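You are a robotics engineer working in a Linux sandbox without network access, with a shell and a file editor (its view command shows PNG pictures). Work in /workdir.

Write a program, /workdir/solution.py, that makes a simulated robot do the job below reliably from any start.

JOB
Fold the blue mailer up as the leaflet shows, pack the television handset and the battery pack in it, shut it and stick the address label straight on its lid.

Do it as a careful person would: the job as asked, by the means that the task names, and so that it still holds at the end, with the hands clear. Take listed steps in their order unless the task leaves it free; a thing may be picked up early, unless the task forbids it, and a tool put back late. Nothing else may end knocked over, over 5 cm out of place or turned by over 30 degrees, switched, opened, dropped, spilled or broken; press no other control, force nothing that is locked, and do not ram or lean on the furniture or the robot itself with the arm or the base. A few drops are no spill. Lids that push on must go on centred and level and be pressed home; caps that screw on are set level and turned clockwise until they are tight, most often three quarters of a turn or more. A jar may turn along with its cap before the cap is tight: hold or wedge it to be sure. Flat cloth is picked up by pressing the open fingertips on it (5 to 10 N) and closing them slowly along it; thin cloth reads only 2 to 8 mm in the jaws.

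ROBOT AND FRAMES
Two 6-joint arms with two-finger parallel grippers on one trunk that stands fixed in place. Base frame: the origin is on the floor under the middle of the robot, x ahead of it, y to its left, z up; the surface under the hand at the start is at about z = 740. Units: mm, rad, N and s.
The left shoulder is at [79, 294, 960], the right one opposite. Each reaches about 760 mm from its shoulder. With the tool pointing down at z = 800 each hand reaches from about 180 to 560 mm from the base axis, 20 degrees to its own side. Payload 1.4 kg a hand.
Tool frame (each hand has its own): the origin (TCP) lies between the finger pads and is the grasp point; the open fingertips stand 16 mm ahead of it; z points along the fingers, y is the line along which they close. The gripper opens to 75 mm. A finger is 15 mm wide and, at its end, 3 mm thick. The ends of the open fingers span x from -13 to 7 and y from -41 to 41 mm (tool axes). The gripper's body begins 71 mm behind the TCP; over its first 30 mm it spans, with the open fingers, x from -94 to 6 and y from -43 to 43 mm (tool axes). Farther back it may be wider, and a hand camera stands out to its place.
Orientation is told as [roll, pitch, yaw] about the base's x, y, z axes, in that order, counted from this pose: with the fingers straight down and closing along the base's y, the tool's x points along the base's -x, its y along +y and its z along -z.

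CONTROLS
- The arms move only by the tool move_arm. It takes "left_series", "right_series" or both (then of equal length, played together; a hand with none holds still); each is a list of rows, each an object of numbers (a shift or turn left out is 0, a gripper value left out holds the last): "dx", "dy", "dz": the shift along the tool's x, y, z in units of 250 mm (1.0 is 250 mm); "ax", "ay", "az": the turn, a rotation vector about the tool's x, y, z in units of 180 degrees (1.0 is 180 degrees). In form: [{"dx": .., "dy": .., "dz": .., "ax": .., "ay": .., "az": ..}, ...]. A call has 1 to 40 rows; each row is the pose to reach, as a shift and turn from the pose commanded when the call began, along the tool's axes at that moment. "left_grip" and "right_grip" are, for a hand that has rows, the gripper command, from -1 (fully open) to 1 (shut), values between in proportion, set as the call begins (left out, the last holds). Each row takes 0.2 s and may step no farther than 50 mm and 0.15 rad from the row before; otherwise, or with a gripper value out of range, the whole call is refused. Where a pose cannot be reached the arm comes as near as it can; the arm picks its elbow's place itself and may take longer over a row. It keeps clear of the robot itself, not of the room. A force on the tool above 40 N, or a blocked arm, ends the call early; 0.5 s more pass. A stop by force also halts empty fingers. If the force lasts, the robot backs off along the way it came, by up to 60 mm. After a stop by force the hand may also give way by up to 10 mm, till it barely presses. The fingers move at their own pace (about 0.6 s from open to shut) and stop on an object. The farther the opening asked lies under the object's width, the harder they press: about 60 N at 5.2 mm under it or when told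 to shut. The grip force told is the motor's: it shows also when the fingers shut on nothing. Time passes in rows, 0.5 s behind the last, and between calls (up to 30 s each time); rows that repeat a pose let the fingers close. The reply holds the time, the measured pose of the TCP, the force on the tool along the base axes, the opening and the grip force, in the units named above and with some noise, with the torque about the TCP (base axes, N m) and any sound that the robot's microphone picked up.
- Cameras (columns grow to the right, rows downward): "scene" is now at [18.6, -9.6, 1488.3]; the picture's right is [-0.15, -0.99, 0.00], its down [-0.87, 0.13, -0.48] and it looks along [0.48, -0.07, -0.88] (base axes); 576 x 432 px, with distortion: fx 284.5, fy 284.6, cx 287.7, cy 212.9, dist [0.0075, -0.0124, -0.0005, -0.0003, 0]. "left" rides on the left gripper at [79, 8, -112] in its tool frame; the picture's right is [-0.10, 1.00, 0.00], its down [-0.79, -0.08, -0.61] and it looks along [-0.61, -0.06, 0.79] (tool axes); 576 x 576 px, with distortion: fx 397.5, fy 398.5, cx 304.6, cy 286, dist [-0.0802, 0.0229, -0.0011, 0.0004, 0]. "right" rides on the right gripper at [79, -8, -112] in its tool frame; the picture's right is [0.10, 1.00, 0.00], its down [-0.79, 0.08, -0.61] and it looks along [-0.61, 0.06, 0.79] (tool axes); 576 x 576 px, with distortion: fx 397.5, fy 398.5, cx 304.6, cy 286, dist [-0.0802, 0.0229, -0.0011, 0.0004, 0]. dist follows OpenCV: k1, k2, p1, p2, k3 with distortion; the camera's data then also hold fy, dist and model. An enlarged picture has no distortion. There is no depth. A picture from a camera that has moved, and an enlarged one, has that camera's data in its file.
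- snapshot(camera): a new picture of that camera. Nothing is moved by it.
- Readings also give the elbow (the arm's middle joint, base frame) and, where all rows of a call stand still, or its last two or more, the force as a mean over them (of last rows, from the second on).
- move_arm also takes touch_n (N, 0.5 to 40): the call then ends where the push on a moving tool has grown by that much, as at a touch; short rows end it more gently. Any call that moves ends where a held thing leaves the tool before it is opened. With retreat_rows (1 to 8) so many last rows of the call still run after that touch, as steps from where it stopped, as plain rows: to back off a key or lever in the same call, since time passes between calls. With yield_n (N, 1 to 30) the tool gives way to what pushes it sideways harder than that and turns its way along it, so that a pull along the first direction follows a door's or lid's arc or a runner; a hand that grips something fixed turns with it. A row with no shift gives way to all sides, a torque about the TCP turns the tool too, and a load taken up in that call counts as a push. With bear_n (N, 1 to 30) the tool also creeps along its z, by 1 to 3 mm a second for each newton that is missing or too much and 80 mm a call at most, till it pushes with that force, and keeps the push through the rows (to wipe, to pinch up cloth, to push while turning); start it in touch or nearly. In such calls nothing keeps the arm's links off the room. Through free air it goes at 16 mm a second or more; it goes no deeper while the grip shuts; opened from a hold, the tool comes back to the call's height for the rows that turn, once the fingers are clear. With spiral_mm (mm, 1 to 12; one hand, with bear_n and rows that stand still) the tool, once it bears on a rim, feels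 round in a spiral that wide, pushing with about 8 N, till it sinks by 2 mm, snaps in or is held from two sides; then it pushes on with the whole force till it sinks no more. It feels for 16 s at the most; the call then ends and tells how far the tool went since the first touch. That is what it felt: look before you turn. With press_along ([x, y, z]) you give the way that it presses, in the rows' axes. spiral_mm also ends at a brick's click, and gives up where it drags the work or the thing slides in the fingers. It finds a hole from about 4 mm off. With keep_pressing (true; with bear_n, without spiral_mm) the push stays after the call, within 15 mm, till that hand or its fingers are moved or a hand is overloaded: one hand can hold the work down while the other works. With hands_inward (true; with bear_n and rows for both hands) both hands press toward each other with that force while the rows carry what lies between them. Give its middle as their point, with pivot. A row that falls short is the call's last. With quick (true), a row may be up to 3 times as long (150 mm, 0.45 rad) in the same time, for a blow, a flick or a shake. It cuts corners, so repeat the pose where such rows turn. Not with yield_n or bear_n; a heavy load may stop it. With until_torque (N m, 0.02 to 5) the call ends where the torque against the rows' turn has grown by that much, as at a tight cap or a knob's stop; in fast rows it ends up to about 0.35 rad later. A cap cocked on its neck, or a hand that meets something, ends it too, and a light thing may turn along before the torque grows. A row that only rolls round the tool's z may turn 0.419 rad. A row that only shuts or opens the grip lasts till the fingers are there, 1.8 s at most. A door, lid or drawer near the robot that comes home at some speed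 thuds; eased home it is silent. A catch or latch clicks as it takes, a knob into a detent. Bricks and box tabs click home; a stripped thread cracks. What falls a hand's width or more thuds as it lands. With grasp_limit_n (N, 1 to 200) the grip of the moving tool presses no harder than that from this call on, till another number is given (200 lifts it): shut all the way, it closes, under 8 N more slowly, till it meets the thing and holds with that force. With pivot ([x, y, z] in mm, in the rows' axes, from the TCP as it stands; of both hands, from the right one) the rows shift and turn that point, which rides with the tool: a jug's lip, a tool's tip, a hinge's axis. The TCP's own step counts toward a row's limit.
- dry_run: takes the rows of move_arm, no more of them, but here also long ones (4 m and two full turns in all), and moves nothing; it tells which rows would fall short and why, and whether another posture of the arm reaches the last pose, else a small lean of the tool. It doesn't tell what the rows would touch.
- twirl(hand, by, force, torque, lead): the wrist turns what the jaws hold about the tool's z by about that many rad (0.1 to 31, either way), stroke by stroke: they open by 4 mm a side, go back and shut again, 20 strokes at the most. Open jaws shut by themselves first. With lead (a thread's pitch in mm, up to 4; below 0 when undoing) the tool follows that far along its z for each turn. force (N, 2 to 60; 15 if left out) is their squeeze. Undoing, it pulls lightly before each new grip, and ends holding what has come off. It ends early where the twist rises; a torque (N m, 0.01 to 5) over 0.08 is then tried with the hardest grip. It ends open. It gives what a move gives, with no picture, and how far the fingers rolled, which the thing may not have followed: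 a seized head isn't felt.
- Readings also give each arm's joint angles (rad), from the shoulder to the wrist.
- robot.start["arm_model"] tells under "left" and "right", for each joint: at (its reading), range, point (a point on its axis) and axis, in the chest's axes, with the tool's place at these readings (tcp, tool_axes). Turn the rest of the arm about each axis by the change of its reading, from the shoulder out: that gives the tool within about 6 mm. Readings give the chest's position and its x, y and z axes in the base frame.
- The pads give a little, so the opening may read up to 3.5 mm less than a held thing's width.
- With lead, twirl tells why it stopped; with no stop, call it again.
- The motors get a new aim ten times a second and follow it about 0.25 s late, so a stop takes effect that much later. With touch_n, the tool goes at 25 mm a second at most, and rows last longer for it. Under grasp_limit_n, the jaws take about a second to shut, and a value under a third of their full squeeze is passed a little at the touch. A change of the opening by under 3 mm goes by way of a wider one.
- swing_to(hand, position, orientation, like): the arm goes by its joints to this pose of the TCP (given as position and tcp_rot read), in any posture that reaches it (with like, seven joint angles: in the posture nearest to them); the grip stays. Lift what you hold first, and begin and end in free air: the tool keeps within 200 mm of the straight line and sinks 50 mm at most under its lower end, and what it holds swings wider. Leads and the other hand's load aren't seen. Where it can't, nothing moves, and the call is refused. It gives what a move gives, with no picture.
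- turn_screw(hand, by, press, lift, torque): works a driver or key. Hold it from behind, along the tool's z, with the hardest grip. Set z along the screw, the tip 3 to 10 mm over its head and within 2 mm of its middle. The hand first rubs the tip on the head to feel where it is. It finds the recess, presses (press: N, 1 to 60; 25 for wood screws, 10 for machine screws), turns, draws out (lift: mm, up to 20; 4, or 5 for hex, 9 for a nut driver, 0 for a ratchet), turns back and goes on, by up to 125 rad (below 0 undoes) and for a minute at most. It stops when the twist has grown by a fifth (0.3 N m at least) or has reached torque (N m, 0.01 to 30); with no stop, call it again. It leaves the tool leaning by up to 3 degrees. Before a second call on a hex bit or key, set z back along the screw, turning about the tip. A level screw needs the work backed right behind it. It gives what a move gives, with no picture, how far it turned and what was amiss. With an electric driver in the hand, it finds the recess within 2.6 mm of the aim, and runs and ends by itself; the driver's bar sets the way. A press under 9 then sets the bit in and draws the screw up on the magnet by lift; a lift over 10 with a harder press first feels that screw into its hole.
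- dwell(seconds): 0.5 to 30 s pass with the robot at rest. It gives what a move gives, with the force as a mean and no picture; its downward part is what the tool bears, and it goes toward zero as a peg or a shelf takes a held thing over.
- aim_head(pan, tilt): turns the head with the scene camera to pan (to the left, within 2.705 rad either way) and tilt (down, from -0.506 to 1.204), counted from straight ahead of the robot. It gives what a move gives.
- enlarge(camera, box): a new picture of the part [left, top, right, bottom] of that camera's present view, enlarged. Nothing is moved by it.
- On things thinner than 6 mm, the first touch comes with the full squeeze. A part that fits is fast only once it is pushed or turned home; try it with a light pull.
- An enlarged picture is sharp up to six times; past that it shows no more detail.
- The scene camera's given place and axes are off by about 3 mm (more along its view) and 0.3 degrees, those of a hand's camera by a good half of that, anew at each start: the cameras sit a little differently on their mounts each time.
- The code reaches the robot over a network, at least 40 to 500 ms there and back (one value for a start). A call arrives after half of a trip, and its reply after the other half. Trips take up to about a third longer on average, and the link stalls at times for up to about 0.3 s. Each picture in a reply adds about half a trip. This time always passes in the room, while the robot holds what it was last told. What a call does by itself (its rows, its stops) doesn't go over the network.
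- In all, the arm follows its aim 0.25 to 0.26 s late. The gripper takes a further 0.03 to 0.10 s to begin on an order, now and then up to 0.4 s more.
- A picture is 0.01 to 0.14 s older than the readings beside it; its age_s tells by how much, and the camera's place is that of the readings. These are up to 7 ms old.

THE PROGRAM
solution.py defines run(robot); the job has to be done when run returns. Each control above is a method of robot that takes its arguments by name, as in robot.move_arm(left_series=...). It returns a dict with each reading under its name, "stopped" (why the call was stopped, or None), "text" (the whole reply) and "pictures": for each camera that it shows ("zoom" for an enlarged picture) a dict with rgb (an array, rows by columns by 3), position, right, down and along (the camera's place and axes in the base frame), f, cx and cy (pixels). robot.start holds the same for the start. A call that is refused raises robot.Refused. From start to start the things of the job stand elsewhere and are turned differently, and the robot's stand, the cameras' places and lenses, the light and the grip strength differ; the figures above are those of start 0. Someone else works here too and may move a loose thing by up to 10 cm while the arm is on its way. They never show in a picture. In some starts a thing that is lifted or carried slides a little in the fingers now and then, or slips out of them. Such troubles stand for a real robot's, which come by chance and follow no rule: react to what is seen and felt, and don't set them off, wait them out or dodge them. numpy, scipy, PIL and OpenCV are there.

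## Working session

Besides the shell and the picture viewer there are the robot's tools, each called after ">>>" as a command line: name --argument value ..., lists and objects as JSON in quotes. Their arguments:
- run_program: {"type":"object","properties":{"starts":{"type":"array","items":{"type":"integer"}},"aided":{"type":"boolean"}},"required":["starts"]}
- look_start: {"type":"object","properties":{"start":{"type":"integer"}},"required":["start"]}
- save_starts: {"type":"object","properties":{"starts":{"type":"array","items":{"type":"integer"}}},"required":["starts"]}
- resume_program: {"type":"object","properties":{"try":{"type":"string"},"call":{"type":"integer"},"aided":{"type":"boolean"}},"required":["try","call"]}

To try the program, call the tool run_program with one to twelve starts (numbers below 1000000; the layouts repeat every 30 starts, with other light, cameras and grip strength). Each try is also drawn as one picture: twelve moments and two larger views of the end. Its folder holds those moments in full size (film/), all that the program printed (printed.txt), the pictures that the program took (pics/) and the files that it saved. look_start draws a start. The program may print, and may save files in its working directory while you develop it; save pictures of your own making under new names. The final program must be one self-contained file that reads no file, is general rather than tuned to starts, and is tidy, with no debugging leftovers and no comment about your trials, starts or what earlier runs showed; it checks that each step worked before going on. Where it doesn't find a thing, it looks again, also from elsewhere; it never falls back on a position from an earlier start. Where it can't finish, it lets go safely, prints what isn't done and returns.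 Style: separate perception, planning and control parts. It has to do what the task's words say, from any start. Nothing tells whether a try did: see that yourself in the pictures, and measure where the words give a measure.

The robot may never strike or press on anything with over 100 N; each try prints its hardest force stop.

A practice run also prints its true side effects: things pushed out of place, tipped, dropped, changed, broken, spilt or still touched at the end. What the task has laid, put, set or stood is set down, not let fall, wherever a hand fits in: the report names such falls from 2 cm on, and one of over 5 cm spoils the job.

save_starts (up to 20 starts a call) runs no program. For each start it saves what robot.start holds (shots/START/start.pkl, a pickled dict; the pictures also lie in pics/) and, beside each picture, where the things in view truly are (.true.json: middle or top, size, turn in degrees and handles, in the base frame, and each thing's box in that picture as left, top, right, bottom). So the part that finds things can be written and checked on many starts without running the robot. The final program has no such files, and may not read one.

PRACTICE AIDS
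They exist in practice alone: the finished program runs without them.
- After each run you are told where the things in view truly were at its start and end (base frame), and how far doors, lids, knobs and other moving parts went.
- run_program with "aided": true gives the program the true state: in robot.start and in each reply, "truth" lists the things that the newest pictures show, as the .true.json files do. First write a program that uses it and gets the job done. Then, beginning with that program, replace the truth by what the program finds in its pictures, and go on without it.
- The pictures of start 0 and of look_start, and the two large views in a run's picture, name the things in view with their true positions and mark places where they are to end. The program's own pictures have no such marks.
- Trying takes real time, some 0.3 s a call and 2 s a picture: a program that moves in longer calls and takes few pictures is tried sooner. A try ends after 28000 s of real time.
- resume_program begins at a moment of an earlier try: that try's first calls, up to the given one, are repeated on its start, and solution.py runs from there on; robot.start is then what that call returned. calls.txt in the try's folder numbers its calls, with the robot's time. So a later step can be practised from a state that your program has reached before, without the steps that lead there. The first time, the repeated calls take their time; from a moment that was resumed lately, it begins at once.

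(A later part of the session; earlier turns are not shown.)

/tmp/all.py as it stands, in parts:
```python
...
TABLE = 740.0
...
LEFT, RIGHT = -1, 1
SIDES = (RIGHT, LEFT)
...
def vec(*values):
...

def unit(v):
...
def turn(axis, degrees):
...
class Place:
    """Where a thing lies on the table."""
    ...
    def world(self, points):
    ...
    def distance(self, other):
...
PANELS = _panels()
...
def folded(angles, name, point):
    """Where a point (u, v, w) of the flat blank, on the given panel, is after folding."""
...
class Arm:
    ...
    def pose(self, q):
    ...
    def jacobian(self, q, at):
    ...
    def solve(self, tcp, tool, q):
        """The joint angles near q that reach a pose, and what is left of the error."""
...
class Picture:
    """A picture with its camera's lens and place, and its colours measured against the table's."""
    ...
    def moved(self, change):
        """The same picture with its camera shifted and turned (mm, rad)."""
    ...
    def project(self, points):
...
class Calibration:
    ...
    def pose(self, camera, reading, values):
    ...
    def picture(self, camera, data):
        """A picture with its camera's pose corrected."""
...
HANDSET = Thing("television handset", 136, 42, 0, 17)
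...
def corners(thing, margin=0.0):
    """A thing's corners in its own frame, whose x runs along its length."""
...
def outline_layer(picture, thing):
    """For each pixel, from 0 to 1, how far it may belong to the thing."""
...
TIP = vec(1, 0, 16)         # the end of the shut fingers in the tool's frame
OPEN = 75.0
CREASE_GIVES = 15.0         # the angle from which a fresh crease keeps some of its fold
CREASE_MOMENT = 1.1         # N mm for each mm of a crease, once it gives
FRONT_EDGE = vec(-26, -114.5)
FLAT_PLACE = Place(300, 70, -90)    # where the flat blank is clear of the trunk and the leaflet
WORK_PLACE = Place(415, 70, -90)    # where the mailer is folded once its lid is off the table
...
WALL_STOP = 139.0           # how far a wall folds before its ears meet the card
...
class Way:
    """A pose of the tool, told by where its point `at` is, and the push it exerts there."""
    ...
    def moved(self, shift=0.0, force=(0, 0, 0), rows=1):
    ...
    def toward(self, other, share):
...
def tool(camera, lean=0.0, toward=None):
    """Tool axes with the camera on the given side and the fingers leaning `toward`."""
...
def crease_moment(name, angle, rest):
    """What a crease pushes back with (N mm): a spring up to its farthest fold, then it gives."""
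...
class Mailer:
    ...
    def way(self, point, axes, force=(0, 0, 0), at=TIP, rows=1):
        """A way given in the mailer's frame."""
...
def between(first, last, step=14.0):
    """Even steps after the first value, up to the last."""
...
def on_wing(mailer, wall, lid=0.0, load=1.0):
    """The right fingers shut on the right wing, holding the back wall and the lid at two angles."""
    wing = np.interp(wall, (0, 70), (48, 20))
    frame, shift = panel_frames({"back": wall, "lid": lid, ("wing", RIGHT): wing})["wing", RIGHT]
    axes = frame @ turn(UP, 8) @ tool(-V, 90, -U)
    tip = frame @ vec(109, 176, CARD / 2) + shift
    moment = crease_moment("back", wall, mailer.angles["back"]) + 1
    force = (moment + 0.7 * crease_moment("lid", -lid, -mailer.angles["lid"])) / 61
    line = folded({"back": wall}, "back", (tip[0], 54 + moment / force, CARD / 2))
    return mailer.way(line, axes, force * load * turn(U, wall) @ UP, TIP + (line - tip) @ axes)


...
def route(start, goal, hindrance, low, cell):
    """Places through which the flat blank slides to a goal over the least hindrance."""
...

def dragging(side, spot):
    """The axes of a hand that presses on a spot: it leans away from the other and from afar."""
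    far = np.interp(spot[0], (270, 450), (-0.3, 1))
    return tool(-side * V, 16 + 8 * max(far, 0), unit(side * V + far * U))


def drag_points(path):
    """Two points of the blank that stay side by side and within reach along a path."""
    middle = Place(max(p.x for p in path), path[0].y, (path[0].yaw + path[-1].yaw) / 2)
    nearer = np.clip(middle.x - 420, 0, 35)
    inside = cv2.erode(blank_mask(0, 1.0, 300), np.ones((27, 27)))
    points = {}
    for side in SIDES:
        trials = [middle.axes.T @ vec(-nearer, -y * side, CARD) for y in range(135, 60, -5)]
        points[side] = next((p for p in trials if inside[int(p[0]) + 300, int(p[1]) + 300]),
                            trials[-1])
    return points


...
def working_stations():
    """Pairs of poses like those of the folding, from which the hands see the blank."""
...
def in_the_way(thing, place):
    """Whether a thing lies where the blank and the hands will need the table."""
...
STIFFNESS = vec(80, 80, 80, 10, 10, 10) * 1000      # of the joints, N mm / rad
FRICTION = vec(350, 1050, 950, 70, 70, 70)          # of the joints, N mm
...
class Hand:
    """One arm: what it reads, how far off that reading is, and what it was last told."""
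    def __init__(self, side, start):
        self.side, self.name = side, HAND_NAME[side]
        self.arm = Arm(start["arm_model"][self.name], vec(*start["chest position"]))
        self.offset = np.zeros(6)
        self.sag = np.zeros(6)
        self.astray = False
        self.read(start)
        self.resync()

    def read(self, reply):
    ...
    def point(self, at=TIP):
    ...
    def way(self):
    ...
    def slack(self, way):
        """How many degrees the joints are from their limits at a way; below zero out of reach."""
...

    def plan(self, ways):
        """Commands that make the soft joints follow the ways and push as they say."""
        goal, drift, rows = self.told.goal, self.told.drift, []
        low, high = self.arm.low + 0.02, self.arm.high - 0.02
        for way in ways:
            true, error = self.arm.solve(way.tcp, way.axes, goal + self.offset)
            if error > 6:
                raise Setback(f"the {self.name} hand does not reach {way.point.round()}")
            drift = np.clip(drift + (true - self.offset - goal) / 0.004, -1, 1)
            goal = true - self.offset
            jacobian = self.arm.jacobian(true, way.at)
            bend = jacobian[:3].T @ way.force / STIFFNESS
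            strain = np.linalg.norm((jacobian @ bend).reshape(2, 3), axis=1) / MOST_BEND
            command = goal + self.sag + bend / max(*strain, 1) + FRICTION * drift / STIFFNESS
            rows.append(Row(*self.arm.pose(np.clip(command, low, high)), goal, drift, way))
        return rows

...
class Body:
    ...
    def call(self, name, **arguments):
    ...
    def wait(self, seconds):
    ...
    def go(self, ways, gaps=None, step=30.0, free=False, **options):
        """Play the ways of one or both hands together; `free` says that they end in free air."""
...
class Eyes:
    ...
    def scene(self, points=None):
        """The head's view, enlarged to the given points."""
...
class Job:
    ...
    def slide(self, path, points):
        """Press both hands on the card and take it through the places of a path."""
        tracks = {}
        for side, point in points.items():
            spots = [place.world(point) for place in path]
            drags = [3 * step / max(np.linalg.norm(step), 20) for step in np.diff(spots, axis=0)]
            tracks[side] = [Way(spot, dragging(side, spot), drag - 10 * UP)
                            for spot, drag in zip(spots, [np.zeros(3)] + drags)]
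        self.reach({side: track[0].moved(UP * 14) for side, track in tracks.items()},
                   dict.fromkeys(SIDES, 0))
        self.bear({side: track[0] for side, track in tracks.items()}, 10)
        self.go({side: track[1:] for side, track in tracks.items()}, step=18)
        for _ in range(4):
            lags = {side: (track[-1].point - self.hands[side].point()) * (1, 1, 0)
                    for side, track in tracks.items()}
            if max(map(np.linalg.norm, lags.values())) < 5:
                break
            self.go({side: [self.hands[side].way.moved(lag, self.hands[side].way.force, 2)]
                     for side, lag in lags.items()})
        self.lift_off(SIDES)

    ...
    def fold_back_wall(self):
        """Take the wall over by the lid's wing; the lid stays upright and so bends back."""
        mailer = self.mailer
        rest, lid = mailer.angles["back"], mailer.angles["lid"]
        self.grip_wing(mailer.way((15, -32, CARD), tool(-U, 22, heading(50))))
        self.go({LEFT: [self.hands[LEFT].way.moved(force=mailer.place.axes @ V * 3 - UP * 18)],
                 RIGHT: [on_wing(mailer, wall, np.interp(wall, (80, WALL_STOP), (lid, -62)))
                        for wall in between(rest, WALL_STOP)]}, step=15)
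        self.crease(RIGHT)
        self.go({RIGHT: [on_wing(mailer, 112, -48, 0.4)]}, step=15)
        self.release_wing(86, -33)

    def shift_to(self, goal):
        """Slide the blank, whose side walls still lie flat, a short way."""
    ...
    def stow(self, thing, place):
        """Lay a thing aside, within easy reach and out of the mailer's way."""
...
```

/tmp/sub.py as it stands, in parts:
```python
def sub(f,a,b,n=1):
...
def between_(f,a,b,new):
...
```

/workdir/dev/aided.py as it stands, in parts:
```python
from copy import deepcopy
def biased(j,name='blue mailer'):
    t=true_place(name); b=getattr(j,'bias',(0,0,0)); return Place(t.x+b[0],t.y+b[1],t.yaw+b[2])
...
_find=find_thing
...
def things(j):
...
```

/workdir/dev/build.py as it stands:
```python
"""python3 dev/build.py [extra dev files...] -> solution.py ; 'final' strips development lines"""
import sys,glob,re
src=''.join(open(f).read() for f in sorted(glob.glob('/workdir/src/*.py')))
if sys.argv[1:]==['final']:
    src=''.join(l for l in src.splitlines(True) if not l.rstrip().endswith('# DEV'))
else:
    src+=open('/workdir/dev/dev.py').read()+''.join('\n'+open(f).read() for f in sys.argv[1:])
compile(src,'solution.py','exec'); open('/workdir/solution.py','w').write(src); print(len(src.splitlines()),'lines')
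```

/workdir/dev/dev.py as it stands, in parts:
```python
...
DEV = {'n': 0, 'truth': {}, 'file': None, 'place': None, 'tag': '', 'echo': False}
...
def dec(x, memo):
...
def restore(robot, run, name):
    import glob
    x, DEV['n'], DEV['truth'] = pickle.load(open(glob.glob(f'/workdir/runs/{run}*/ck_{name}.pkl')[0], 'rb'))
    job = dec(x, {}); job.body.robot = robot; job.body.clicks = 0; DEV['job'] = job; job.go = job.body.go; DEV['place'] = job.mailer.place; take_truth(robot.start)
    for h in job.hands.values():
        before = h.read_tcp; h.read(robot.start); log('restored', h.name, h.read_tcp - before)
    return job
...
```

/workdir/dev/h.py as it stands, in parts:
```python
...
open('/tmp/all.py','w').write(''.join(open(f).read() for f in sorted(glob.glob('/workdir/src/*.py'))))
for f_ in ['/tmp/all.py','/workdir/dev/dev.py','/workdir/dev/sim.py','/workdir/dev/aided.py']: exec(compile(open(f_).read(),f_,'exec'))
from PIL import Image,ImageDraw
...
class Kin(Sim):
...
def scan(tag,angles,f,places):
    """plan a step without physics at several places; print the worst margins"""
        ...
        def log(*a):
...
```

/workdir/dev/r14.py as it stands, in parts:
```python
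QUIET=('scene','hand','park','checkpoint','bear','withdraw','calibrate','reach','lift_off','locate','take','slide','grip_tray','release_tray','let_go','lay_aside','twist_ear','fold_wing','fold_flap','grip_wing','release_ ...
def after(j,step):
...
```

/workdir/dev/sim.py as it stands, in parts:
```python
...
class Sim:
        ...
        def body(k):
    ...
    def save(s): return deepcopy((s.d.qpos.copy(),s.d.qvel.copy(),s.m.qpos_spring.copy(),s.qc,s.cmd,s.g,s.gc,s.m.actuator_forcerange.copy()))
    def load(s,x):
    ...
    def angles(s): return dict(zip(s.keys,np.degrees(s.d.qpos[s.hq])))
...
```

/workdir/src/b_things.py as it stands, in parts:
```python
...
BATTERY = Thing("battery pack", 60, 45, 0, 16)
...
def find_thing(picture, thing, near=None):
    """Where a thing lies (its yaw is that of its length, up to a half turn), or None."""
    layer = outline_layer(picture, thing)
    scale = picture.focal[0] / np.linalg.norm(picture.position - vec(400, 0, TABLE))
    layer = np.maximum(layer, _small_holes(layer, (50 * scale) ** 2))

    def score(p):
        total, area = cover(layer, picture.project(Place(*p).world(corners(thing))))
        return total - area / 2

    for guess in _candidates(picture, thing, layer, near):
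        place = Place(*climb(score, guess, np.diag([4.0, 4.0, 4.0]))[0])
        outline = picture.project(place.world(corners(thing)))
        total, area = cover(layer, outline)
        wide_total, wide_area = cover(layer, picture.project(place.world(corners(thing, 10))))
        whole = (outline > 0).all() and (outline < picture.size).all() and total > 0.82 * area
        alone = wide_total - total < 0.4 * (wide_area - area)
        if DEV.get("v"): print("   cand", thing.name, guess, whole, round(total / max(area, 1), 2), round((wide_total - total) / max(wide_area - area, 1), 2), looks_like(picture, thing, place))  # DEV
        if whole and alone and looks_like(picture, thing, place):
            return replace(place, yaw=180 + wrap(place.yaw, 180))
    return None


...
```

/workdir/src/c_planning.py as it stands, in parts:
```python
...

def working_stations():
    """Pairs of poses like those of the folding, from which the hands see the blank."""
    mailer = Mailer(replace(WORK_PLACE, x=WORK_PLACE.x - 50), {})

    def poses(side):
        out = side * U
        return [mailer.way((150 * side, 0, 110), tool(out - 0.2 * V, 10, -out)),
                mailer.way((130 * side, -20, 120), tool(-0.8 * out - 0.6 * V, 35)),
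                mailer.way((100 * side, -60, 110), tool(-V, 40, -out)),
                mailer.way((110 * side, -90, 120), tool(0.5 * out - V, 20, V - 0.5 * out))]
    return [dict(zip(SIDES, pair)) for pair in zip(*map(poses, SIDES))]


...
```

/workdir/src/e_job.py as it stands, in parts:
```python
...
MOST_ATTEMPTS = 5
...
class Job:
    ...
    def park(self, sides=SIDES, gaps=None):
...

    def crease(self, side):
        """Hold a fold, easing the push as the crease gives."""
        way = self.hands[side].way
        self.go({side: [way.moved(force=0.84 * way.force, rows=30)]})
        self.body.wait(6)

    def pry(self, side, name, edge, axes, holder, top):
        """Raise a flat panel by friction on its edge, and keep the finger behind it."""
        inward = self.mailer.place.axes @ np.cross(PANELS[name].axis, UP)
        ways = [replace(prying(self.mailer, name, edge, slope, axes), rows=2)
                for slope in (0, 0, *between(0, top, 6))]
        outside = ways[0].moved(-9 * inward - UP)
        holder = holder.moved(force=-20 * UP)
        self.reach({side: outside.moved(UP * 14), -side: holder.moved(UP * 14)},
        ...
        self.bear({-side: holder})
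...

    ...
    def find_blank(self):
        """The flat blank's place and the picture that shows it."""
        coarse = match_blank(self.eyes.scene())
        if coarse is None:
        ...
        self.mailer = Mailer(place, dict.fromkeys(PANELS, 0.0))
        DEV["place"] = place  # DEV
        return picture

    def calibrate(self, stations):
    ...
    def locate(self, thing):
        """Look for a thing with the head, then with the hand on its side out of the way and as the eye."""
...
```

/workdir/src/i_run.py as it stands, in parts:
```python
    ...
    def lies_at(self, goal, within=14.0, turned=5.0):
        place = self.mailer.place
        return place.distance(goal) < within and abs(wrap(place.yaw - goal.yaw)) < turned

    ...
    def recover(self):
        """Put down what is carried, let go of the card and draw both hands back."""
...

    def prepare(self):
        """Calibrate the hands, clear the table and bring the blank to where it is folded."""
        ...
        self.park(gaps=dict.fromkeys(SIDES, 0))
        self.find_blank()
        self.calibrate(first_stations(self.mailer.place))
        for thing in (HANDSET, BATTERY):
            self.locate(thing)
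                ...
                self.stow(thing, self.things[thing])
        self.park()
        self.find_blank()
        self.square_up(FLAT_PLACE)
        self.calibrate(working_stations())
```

```bash
cd /workdir; cat > /tmp/c1.py <<'E'
exec(open('/workdir/dev/h.py').read())
import pickle
st=pickle.load(open('/workdir/shots/7/start.pkl','rb'))
h=Hand(RIGHT,st)
def comp(way):
    joints,start=h.arm.home,Way(*h.arm.pose(h.arm.home),at=np.zeros(3))
    for share in (0.3,0.6,1):
        s=start.toward(way,share); joints,e=h.arm.solve(s.tcp,s.axes,joints)
    J=h.arm.jacobian(joints,way.at)[:3]; C=J/STIFFNESS@J.T
    return C,e
for x,y in((200,-200),(288,-198),(288,-58),(400,-198),(400,-58),(450,-100),(450,0),(300,50),(400,50)):
    o=f'({x},{y}) '
    sp=vec(x,y,TABLE+2)
    C,e=comp(Way(sp,dragging(RIGHT,sp))); o+=f'now {C[2,:2]/C[2,2]} | '
    for lx in(-24,-12,0,12,24):
        A=turn(V,-lx)@tool(-V,12,V); w=Way(sp,A); C,e=comp(w); s=h.slack(w)
        o+=f' {lx}:{C[2,:2]/C[2,2]}' if s>3 else f' {lx}: --------- '
    print(o)
E
python3 /tmp/c1.py; grep -h "slide<" runs/0[3-4]*/log.txt | cut -c1-150 | tail -12; grep -n "fold_front_wall\|crease<" runs/059_start19/log.txt runs/060_start19/log.txt | cut -c1-220
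```

```text
(200,-200) now [1.5 1.5] |  -24:[-1.4 -0.2] -12: ---------  0: ---------  12: ---------  24: --------- 
(288,-198) now [1.4 0.8] |  -24:[-0.8 -0.1] -12:[-0.1  0.2] 0:[1.6 0.6] 12:[2.1 0.8] 24:[1.7 0.7]
(288,-58) now [0.8 1. ] |  -24:[-0.4  0.2] -12:[0.2 0.5] 0:[0.9 0.9] 12:[1.2 1. ] 24:[1.1 0.9]
(400,-198) now [1.5 0.5] |  -24:[-0.4 -0. ] -12:[0.2 0.1] 0:[1.1 0.3] 12:[1.5 0.4] 24:[1.4 0.4]
(400,-58) now [1.1 0.7] |  -24:[-0.2  0.1] -12:[0.2 0.3] 0:[0.8 0.5] 12:[1.  0.6] 24:[1.  0.6]
(450,-100) now [1.1 0.5] |  -24: ---------  -12:[0.2 0.2] 0:[0.8 0.4] 12:[1.1 0.5] 24:[1.1 0.5]
(450,0) now [0.9 0.6] |  -24: ---------  -12:[0.2 0.2] 0:[0.6 0.4] 12:[0.8 0.5] 24:[0.8 0.5]
(300,50) now [0.5 0.9] |  -24:[-0.2  0.3] -12:[0.2 0.5] 0:[0.5 0.7] 12:[0.7 0.8] 24:[0.7 0.8]
(400,50) now [0.7 0.7] |  -24: ---------  -12:[0.2 0.3] 0:[0.5 0.5] 12:[0.7 0.6] 24:[0.7 0.6]
[26] slide<square_up t=49 |r[126 -11   3] F[ 5  2 12] g0 |l[-147  -39    0] F[2 5 9] g0 box(303,71,-90,t0)
[27] slide<square_up t=50 |l[-146  -37    1] F[ 2  1 13] g0
[28] slide<square_up t=52
[83] slide<shift_to t=164 |r[135 122   2] F[ 0 -3  4] g0 |l[-127  121    2] F[ 0 -2  2] g0 box(407,72,-89,t0)
[84] slide<shift_to t=166 |r[133 115   3] F[-2  4  0] g0 |l[-124  117    3] F[0 3 0] g0 box(404,71,-90,t0)
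[85] slide<shift_to t=167 |r[132 103   3] F[-2  2  0] g0 |l[-125  109    3] F[ 0  3 -1] g0 box(399,72,-91,t0)
[113] slide<shift_to t=232 |r[136  24   2] F[ 1 -5  8] g0 |l[-123   30    6] F[ 0 -3  3] g0 box(432,69,-89,t0) Rbe=-14 Lbe=-14
[113] slide<shift_to t=232 |r[133  -2   1] F[ 0 -8 13] g0 |l[-129   -9    0] F[-1 -9 15] g0 box(410,72,-89,t0) Rbe=-14 Lbe=-14
[114] slide<shift_to t=233 |r[133   4   0] F[ 2 -9 15] g0 |l[-129   -4    0] F[ -2 -10  15] g0 box(415,72,-89,t0)
[115] slide<shift_to t=235 |r[133   7   1] F[ 3 -9 16] g0 |l[-128    0    0] F[-1 -9 17] g0 box(418,72,-89,t0)
[116] slide<shift_to t=236
[117] slide<shift_to t=237 |l[-128    1   -1] F[ -2 -11  19] g0
runs/059_start19/log.txt:3:[126] prop_front_wall<fold_front_wall t=255 |r[ 35 133  80] F[ 5 -5  0] g0 plan[ 35 131  75][0 0 0] box(421,72,-89,t12) B=74 L=-36 Rbe=-12 Rw=25
runs/059_start19/log.txt:4:[127] prop_front_wall<fold_front_wall t=258 |l[ -17 -106    2] F[-1 -4 10] g0 plan[ -17 -104    2][ 0  0 -3] box(422,72,-89,t11)
runs/059_start19/log.txt:5:[128] prop_front_wall<fold_front_wall t=260 |r[ 35  77 103] F[-5  5  0] g0 plan[ 35  77 105][0 0 0] box(421,72,-89,t10) L=-37
runs/059_start19/log.txt:6:[130] fold_front_wall<run t=267 |r[14  8 -1] F[ 1 -2 22] g0 plan[10 12  2][  0   0 -20] |l[ -18 -104    3] F[-3 -8 10] g0 plan[ -17 -104    2][ 0  4 -3] box(421,72,-89,t0) F=19 Lbe=-12
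runs/059_start19/log.txt:8:[131] fold_front_wall<run t=269 |r[15  4 -2] F[-1  2 22] g0 plan[10 12  2][  0  -2 -20] |l[ -18 -103    4] F[ 0 -2 -5] g0 plan[ -16 -106    3][0 5 1]
runs/059_start19/log.txt:9:[132] fold_front_wall<run t=271 |l[-18 -94  20] F[-1 -5 -5] g0 plan[ -16 -103   15][0 7 2] F=36
runs/059_start19/log.txt:10:[133] fold_front_wall<run t=273 |l[-18 -73  39] F[-4 -5 -4] g0 plan[-15 -87  33][0 6 2] F=63
runs/059_start19/log.txt:11:[134] fold_front_wall<run t=274 |r[14  2 -2] F[-1  7 21] g0 plan[10 12  2][  0  -5 -20] |l[-16 -39  61] F[ 1 -3 -2] g0 plan[-20 -66  41][0 9 3] F=103
runs/059_start19/log.txt:12:[135] fold_front_wall<run t=276 |l[-18  -8  79] F[1 0 1] g0 plan[-20 -50  41][ 0 11 -2] F=48
runs/059_start19/log.txt:13:[136] fold_front_wall<run t=277 |l[-26 -11  50] F[-1 -4  2] g0 plan[-20 -35  35][ 0 10 -6]
runs/059_start19/log.txt:14:[137] fold_front_wall<run t=279 |l[-35 -23  16] F[-1 -2  1] g0 plan[-20 -25  27][  0   8 -10]
runs/059_start19/log.txt:15:[138] crease<fold_front_wall t=286 |l[-34 -23  15] F[ 0 -1  1] g0 plan[-20 -25  27][ 0  7 -8]
runs/059_start19/log.txt:16:[139] crease<fold_front_wall t=293
runs/059_start19/log.txt:18:[140] fold_front_wall<run t=295 |l[-12 -76  42] F[ 0  2 -1] g0 plan[-15 -79  38][0 0 0]
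runs/060_start19/log.txt:3:[126] prop_front_wall<fold_front_wall t=255 |r[ 35 133  80] P[ 0.4 -0.9  0.4] g0 plan[ 35 131  75][0 0 0] box(421,72,-89,t12) B=74 L=-36 Rbe=-12 Rw=25
runs/060_start19/log.txt:4:[127] prop_front_wall<fold_front_wall t=258 |l[ -17 -106    2] P[-0.3 -0.5 -0.2] g0 plan[ -17 -104    2][ 0  0 -3] box(422,72,-89,t12)
runs/060_start19/log.txt:5:[128] prop_front_wall<fold_front_wall t=260 |r[ 35  78 104] P[-0.1 -0.2  0.6] g0 plan[ 35  77 105][0 0 0] box(421,72,-89,t10) L=-37
runs/060_start19/log.txt:6:[130] fold_front_wall<run t=268 |r[13  9 -1] P[  0.  -0. -19.] g0 plan[10 12  2][  0   0 -20] |l[ -18 -104    2] P[-0.2  2.8 -0.1] g0 plan[ -17 -104    2][ 0  4 -3] box(421,72,-89,t0) F=20 Lbe=
runs/060_start19/log.txt:8:[131] fold_front_wall<run t=269 |r[13  7 -1] P[ -0.1  -1.3 -19. ] g0 plan[10 12  2][  0  -2 -20]
runs/060_start19/log.txt:9:[132] fold_front_wall<run t=271 |r[14  4 -2] P[  0.   -2.8 -18.9] g0 plan[10 12  2][  0  -3 -20] |l[ -18 -102    5] P[-0.3  2.1  7.1] g0 plan[ -16 -107    4][0 6 2] F=21
runs/060_start19/log.txt:10:[133] fold_front_wall<run t=272 |l[-18 -93  22] P[-0.7  1.2  5.2] g0 plan[ -16 -100   21][0 6 0] F=39
runs/060_start19/log.txt:11:[134] fold_front_wall<run t=273 |l[-18 -84  33] P[-0.2  1.7  4.2] g0 plan[-15 -87  33][0 4 0] F=51
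runs/060_start19/log.txt:12:[135] fold_front_wall<run t=275 |l[-18 -70  41] P[0.7 2.8 2.8] g0 plan[-14 -71  41][0 4 1] F=66
runs/060_start19/log.txt:13:[136] fold_front_wall<run t=276 |l[-20 -53  45] P[-0.1  4.2  1.7] g0 plan[-20 -58  41][0 6 0] F=90
runs/060_start19/log.txt:14:[137] fold_front_wall<run t=278 |l[-20 -41  43] P[-0.8  2.   2.2] g0 plan[-20 -46  40][ 0  6 -1] F=108
runs/060_start19/log.txt:15:[138] fold_front_wall<run t=279 |l[-20 -29  37] P[-0.9  1.   0.7] g0 plan[-20 -35  35][ 0  5 -3] F=125
runs/060_start19/log.txt:16:[139] fold_front_wall<run t=281 |l[-19 -23  30] P[ 0.4  4.9 -5.4] g0 plan[-20 -25  27][ 0  4 -5] F=137 Rfe=-4 Lfe=-4
runs/060_start19/log.txt:17:[140] fold_front_wall<run t=282 F=138 Rfe=-5 Lfe=-5
runs/060_start19/log.txt:19:[141] crease<fold_front_wall t=289 |l[-19 -21  29] P[-0.2  2.  -2.8] g0 plan[-20 -25  27][ 0  4 -4] F=140 Rfe=-10 Lfe=-10
runs/060_start19/log.txt:20:[142] crease<fold_front_wall t=296
runs/060_start19/log.txt:21:[143] fold_front_wall<run t=298 |l[-11 -74  41] P[-0.7 -2.3  3.8] g0 plan[-15 -79  38][0 0 0] F=83
```

```bash
cd /workdir; cat >> /tmp/c1.py <<'E'
print('min lean with slack>5 ; y across', list(range(-350,151,50)))
for x in range(160,561,40):
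    o=f'{x}: '
    for y in range(-350,151,50):
        sp=vec(x,y,TABLE+2)
        ok=[lx for lx in range(-24,37,6) if h.slack(Way(sp,turn(V,-lx)@tool(-V,14,V)))>5]
        o+=f'{min(ok):4d}..{max(ok):3d}' if ok else '    --   '
    print(o)
E
python3 /tmp/c1.py | tail -12
```

```text
min lean with slack>5 ; y across [-350, -300, -250, -200, -150, -100, -50, 0, 50, 100, 150]
160:     --       --       --       --       --       --       --       --       --       --       --   
200:  -24..-24 -24..-24 -24..-24 -24..-24 -24..-24 -24..-24 -24..-24 -24..-24 -24..-24 -24..-24 -24..-24
240:  -24..  0 -24..  0 -24..  0 -24..  0 -24..  0 -24..  0 -24..  0 -24..  0 -24..  0 -24..  0 -24..  0
280:  -24.. 24 -24.. 18 -24.. 18 -24.. 24 -24.. 24 -24.. 24 -24.. 24 -24.. 24 -24.. 24 -24.. 24 -18.. 24
320:  -24.. 30 -24.. 30 -24.. 30 -24.. 36 -24.. 36 -24.. 36 -24.. 36 -24.. 36 -24.. 36 -24.. 36 -18.. 36
360:  -24.. 36 -24.. 36 -24.. 36 -24.. 36 -24.. 36 -24.. 36 -24.. 36 -24.. 36 -24.. 36 -12.. 36   0.. 36
400:  -24.. 36 -24.. 36 -24.. 36 -24.. 36 -24.. 36 -24.. 36 -24.. 36 -24.. 36 -18.. 36 -12.. 36   6.. 36
440:  -24.. 36 -24.. 36 -24.. 36 -24.. 36 -24.. 36 -24.. 36 -18.. 36 -12.. 36  -6.. 36   6.. 36  12.. 36
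480:  -18.. 36 -18.. 36 -18.. 36 -18.. 36 -18.. 36 -12.. 36 -12.. 36  -6.. 36   0.. 36  12.. 36  24.. 36
520:  -12.. 36 -12.. 36 -12.. 36 -12.. 36 -12.. 36 -12.. 36   0.. 36   6.. 36  12.. 36  18.. 36  36.. 36
560:   -6.. 36  -6.. 36  -6.. 36  -6.. 36   0.. 36   0.. 36   0.. 36   6.. 36  18.. 36  24.. 36    --   
```

```bash
cd /workdir; cat > /tmp/ed.py <<'E'
exec(open('/workdir/dev/sub.py').read())
between_('P','def dragging(side, spot):','def drag_points','''def dragging(side, spot):
    """The axes of a hand that presses on a spot, leaning so that friction does not wedge it down."""
    reach = np.linalg.norm(spot[:2] - SHOULDER * (1, -side))
    lean = np.interp(reach, (400, 600), (-14, 22)) + np.interp(spot[0], (205, 245), (-10, 0))
    return turn(V, -lean) @ tool(-side * V, 14, side * V)


''')
sub('P','OPEN = 75.0\n','OPEN = 75.0\nSHOULDER = vec(79, 294)     # the left one\nTABLE_FRICTION = 0.45\n')
sub('W','drags = [3 * step / max(np.linalg.norm(step), 20) for step in np.diff(spots, axis=0)]','drags = [10 * TABLE_FRICTION * step / max(np.linalg.norm(step), 15)\n                     for step in np.diff(spots, axis=0)]')
sub('W','''        self.go({side: track[1:] for side, track in tracks.items()}, step=18)
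''','''        self.go({side: [replace(track[0], force=track[1].force)] + track[1:] for side, track in tracks.items()},
                step=15)
''')
sub('W','''            self.go({side: [self.hands[side].way.moved(lag, self.hands[side].way.force, 2)]
                     for side, lag in lags.items()})
''','''            self.go({side: [self.hands[side].way.moved(lag, self.hands[side].way.force, 2)]
                     for side, lag in lags.items()})
''')
sub('P','''    force = (moment + 0.7 * crease_moment("lid", -lid, -mailer.angles["lid"])) / 61
''','''    moment += np.interp(wall, (WALL_STOP - 10, WALL_STOP + 7), (0, 200))
    force = (moment + crease_moment("lid", -lid, -mailer.angles["lid"])) / 61
''')
sub('W','for wall in between(rest, WALL_STOP)]}, step=15)\n        self.crease(RIGHT)','for wall in between(rest, WALL_STOP + 7)]}, step=15)\n        self.crease(RIGHT)')
sub('C','''        self.sag = np.zeros(6)
        self.astray''','''        self.sag = np.zeros(6)
        self.lead = np.zeros(6)
        self.astray''')
sub('C','''    def plan(self, ways):''','''    def learn_lead(self):
        """Aim beyond the present way by what the joints lag, for as long as the push lasts."""
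        self.lead = np.clip(self.lead + self.told.goal - self.joints, -0.2, 0.2)

    def plan(self, ways):''')
sub('C','''            command = goal + self.sag + bend / max(*strain, 1) + FRICTION * drift / STIFFNESS
''','''            self.lead = self.lead * way.force.any()
            command = goal + self.sag + self.lead + bend / max(*strain, 1) + FRICTION * drift / STIFFNESS
''')
between_('J','    def crease(self, side):','    def pry(','''    def crease(self, side):
        """Push harder if a fold has not gone all the way; hold it, easing off as the crease gives."""
        hand = self.hands[side]
        way = hand.way
        for _ in range(2):
            if (way.point - hand.point(way.at)) @ unit(way.force) > 4:
                hand.learn_lead()
                self.go({side: [way.moved(force=way.force, rows=4)]})
        self.go({side: [way.moved(force=0.9 * way.force, rows=30)]})
        self.body.wait(6)

''')
sub('/workdir/dev/dev.py',"job = dec(x, {});","job = dec(x, {}); [setattr(h,'lead',np.zeros(6)) for h in job.hands.values()];")
E
python3 /tmp/ed.py; cat dev/sub.py; cat > /tmp/t.py <<'E'
exec(open('/workdir/dev/h.py').read())
import pickle,glob
def load(f):
    d=pickle.load(open(f,'rb')); P=[]
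    for p in d['pictures']:
        q=Picture(dict(p['data'],rgb=cv2.imdecode(p['png'],1))); q.position,q.axes=p['position'],p['axes']; P.append(q)
    return d,P
E
cp /tmp/t.py dev/ld.py; cat > /tmp/t2.py <<'E'
exec(open('/workdir/dev/ld.py').read())
DEV['v']=1
ims=[]
for f in sorted(glob.glob('/workdir/runs/082_start18/thing*.pkl')):
    d,P=load(f)
    if d['near'] and 'hand' in d['thing']:
        print(f,_find(P[0],HANDSET,Place(**d['near']))); ims+=[P[0].raw['rgb'],np.dstack([outline_layer(P[0],HANDSET)*255]*3).astype(np.uint8)]
Image.fromarray(np.hstack(ims)).resize((1440,360)).save('/workdir/pics/s.png')
E
python3 /tmp/t2.py
```

```text
def sub(f,a,b,n=1):
    f={'G':'a_geometry','B':'b_perception','P':'c_planning','C':'d_control','J':'e_job','W':'f_walls'}.get(f,f); f=f if '/' in f else f'/workdir/src/{f}.py'
    s=open(f).read(); assert a in s,(f,a); open(f,'w').write(s.replace(a,b) if n==0 else s.replace(a,b,n))
def between_(f,a,b,new):
    f={'G':'a_geometry','B':'b_perception','P':'c_planning','C':'d_control','J':'e_job','W':'f_walls'}.get(f,f); f=f if '/' in f else f'/workdir/src/{f}.py'
    s=open(f).read(); i=s.index(a); k=s.index(b,i+1) if b else len(s); open(f,'w').write(s[:i]+new+s[k:])

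G,B,P,C,J,W="GBPCJW"
   cand television handset [424. 364. 110.] False 0.98 0.14 True
   cand television handset [540. 240. 150.] True 0.97 0.44 False
   cand television handset [320. 224.  80.] True 0.96 0.58 False
   cand television handset [408. 412. 110.] False 0.98 0.19 True
   cand television handset [464. 300. 130.] False 0.72 0.38 True
/workdir/runs/082_start18/thing_0021.pkl None
   cand television handset [424. 368. 100.] False 0.95 0.06 True
   cand television handset [356. 232.  90.] True 0.98 0.45 False
   cand television handset [544. 276. 140.] False 0.94 0.4 False
/workdir/runs/082_start18/thing_0023.pkl None
```

View /workdir/pics/s.png

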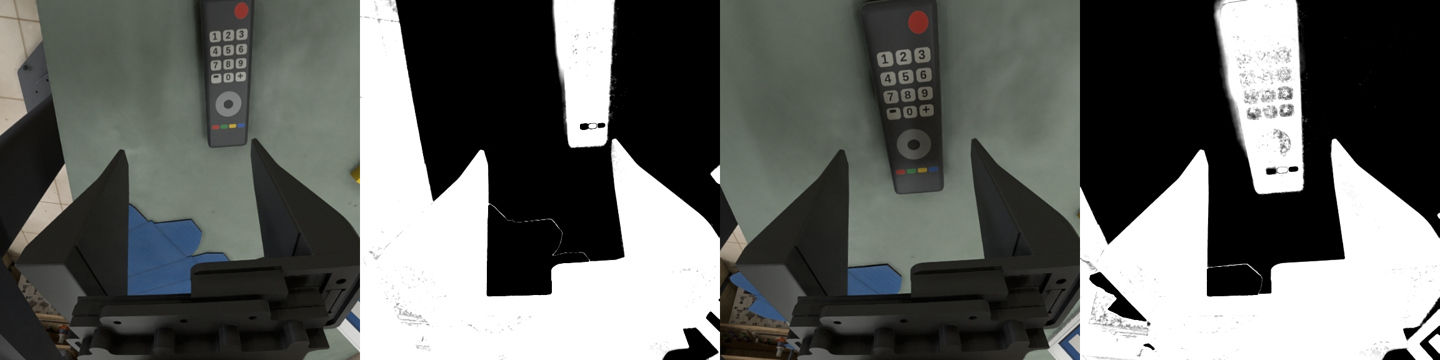

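```bash
cd /workdir; cat > /tmp/ed.py <<'E'
exec(open('/workdir/dev/sub.py').read())
T='/workdir/src/b_things.py'; I='/workdir/src/i_run.py'
sub(T,'''        whole = (outline > 0).all() and (outline < picture.size).all() and total > 0.82 * area
''','''        shown = area / cv2.contourArea(cv2.convexHull(outline.astype(np.float32)))
        whole = shown > (0.55 if near else 0.95) and total > 0.82 * area
''')
between_(I,'    def prepare(self):',None,'''    def persist(self, act):
        """Try something until it works."""
        for attempts_left in reversed(range(MOST_ATTEMPTS)):
            try:
                return act()
            except Setback as setback:
                log("!!! setback", setback)  # DEV
                self.recover()
                if not attempts_left:
                    raise
                print(f"Trying again: {setback}.")

    def survey(self, stations):
        self.find_blank()
        self.calibrate(stations(self.mailer.place))

    def clear_table(self):
        for thing in (HANDSET, BATTERY):
            self.locate(thing)
        for thing in (HANDSET, BATTERY):
            if in_the_way(thing, self.things[thing]):
                self.stow(thing, self.things[thing])

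    def prepare(self):
        """Calibrate the hands, clear the table and bring the blank to where it is folded."""
        self.body.call("aim_head", pan=0.0, tilt=1.07)
        self.persist(partial(self.survey, first_stations))
        self.persist(self.clear_table)
        self.persist(partial(self.square_up, FLAT_PLACE))
        self.persist(partial(self.survey, working_stations))
''')
sub('P','def working_stations():','def working_stations(place):')
sub('P','mailer = Mailer(replace(WORK_PLACE, x=WORK_PLACE.x - 50), {})','mailer = Mailer(replace(WORK_PLACE, x=place.x + 65), {})')
sub('J','''        """The flat blank's place and the picture that shows it."""
''','''        """Find the flat blank with the hands out of the way."""
        self.park(gaps=dict.fromkeys(SIDES, 0))
''')
sub('J','''        DEV["place"] = place  # DEV
        return picture
''','''        DEV["place"] = place  # DEV
''')
sub('W','''            place = self.mailer.place
            if place.distance(goal) < 12''','''            self.find_blank()
            place = self.mailer.place
            if place.distance(goal) < 12''')
sub('W','''            self.park()
            self.find_blank()
        raise''','''        raise''')
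sub('/workdir/dev/r14.py',"'take','slide',","'take',")
E
python3 /tmp/ed.py; python3 /tmp/t2.py; python3 dev/build.py dev/aided.py dev/r14.py; cat > /tmp/t3.py <<'E'
exec(open('/workdir/dev/h.py').read())
A=dict.fromkeys(PANELS,0.0); A['back']=45
scan('shift',A,lambda j:j.shift_to(WORK_PLACE),[(300,70,-90),(305,60,-86)])
A['back']=0
scan('shift',A,lambda j:j.shift_to(FLAT_PLACE),[(380,0,-90),(400,150,-96)])
import pickle
for n in range(20):
    T=[t for t in __import__('json').load(open(glob.glob(f'/workdir/shots/{n}/pics/*scene.true.json')[0])) if t['name']=='blue mailer'][0]
    P=(round(T['centre'][0]),round(T['centre'][1]),round(T['yaw']))
    def f(j):
        path=route(Place(*P),FLAT_PLACE,np.zeros((76,136)),vec(100,-680),10.0)
        while len(path)>1:
            k=([abs(p.yaw-path[0].yaw)>52 for p in path]+[True]).index(True)
            j.slide(path[:k],drag_points(path[:k])); j.park(); path=path[k-1:]
    scan(str(n),A,f,[P])
E
timeout 500 python3 /tmp/t3.py 2>&1 | cut -c1-220
```

```text
   cand television handset [424. 364. 110.] True 0.98 0.14 True
/workdir/runs/082_start18/thing_0021.pkl Place(x=np.float64(424.0), y=np.float64(367.0), yaw=np.float64(104.75))
   cand television handset [424. 368. 100.] True 0.95 0.06 True
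/workdir/runs/082_start18/thing_0023.pkl Place(x=np.float64(423.5), y=np.float64(370.0), yaw=np.float64(104.0))
2252 lines
Traceback (most recent call last):
  File "/tmp/t3.py", line 3, in <module>
    scan('shift',A,lambda j:j.shift_to(WORK_PLACE),[(300,70,-90),(305,60,-86)])
    ~~~~^^^^^^^^^^^^^^^^^^^^^^^^^^^^^^^^^^^^^^^^^^^^^^^^^^^^^^^^^^^^^^^^^^^^^^^
  File "<string>", line 48, in scan
  File "<string>", line 36, in kin
  File "/workdir/dev/sim.py", line 93, in set_angles
    for k,a in A.items(): i=s.hq[s.keys.index(k)]; s.d.qpos[i]=s.m.qpos_spring[i]=np.radians(a)
                                 ~~~~~~~~~~~~^^^
ValueError: 'base' is not in list
```

```bash
cd /workdir; sed -i "s/A=dict.fromkeys(PANELS,0.0); A\['back'\]=45/A={'back':45}/" /tmp/t3.py; timeout 550 python3 /tmp/t3.py 2>&1 | cut -c1-220; cat > /tmp/t2.py <<'E'
exec(open('/workdir/dev/ld.py').read())
ims=[]
for f in sorted(glob.glob('/workdir/runs/082_start18/thing*.pkl')):
    d,P=load(f)
    if d['near'] and 'hand' in d['thing']:
        p=_find(P[0],HANDSET,Place(**d['near'])); t=d['truth']['television handset']; print(t,d['near']); im=P[0].raw['rgb'].copy()
        for q,c in((p,(255,0,0)),(Place(*t['centre'][:2],t['yaw']),(0,255,0))): cv2.polylines(im,[P[0].project(q.world(corners(HANDSET)[:4])).round().astype(np.int32)],True,c)
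        ims+=[im]
Image.fromarray(np.hstack(ims)).save('/workdir/pics/s.png')
E
python3 /tmp/t2.py
```

```text
shift (300, 70, -90):   | (305, 60, -86):  
shift (380, 0, -90):   | (400, 150, -96):  
Traceback (most recent call last):
  File "/tmp/t3.py", line 8, in <module>
    T=[t for t in __import__('json').load(open(glob.glob(f'/workdir/shots/{n}/pics/*scene.true.json')[0])) if t['name']=='blue mailer'][0]
                                                                                                              ~^^^^^^^^
TypeError: string indices must be integers, not 'str'
{'name': 'television handset', 'centre': [426.0, 359.0, 749.0], 'size': [136.0, 42.0, 18.0], 'yaw': -77.0, 'tilt': 0, 'foot_top_z': [740.0, 758.0], 'n': 21} {'x': np.float64(423.5), 'y': np.float64(357.5), 'yaw': np.float64(103.75)}
{'name': 'television handset', 'centre': [426.0, 359.0, 749.0], 'size': [136.0, 42.0, 18.0], 'yaw': -77.0, 'tilt': 0, 'foot_top_z': [740.0, 758.0], 'n': 23} {'x': 426.0, 'y': 359.0, 'yaw': 103.0}
```

View /workdir/pics/s.png

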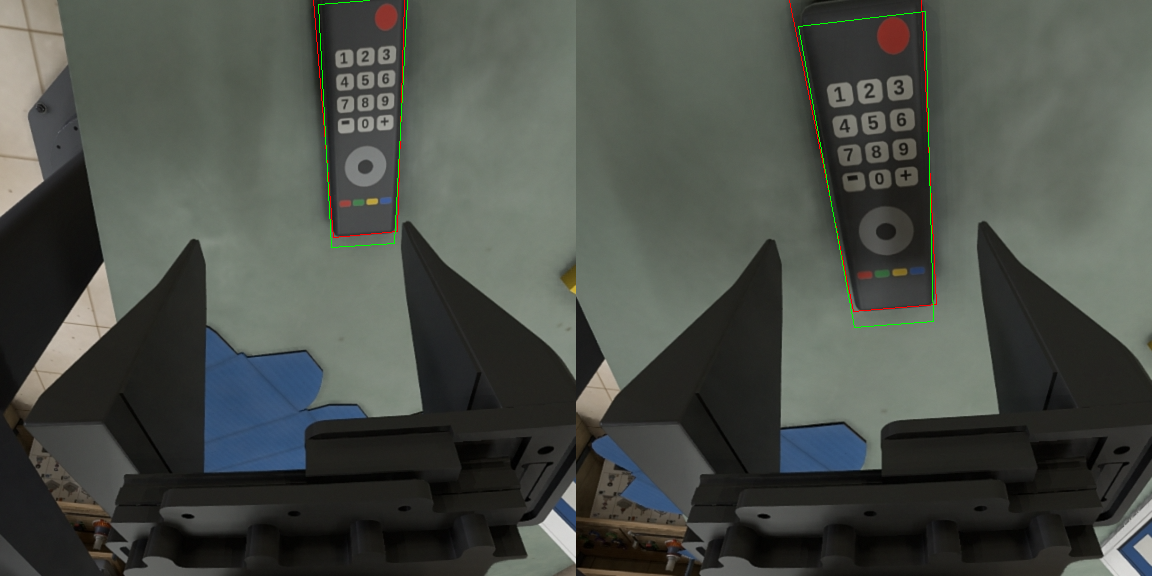

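```bash
cd /workdir; head -c 300 shots/0/pics/*scene.true.json; sed -i "s/scene.true.json')\[0\]))/scene.true.json')[0]))['things']/" /tmp/t3.py; timeout 550 python3 /tmp/t3.py 2>&1 | cut -c1-220
```

```text
{"time_s": 0.0, "things": [{"name": "blue mailer", "centre": [384.0, -11.0, 741.0], "size": [196.0, 108.0, 3.0], "yaw": -67.0, "tilt": 0, "foot_top_z": [740.0, 743.0], "box": [232, 198, 309, 259]}, {"name": "television handset", "centre": [396.0, 305.0, 749.0], "size": [136.0, 42.0, 18.0], "yaw": 27shift (300, 70, -90):   | (305, 60, -86):  
shift (380, 0, -90):   | (400, 150, -96):  
0 (384, -11, -67):  
1 (341, -84, -100):  
2 (455, -18, -78):  arms=-3 4[-118,-8,-197]>2[-173,-79,-72]
3 (293, -43, -99):  
4 (416, -128, 134):  
5 (468, -110, -124):  
6 (367, 11, -106):  
7 (387, -64, -100):  
8 (360, 8, -119):  
9 (277, -177, -111):  
10 (383, -67, -113):  
11 (263, -158, -75):  
12 (344, 1, -120):  
13 (435, 5, -38):  
14 (372, -99, -68):  
15 (424, -19, -68):  
16 (440, -68, -9):  
17 (448, -77, 113):  
18 (432, -78, 38):  arms=-12 5[-32,5,-176]>2[-173,-79,-72]
19 (344, -33, -100):  
```

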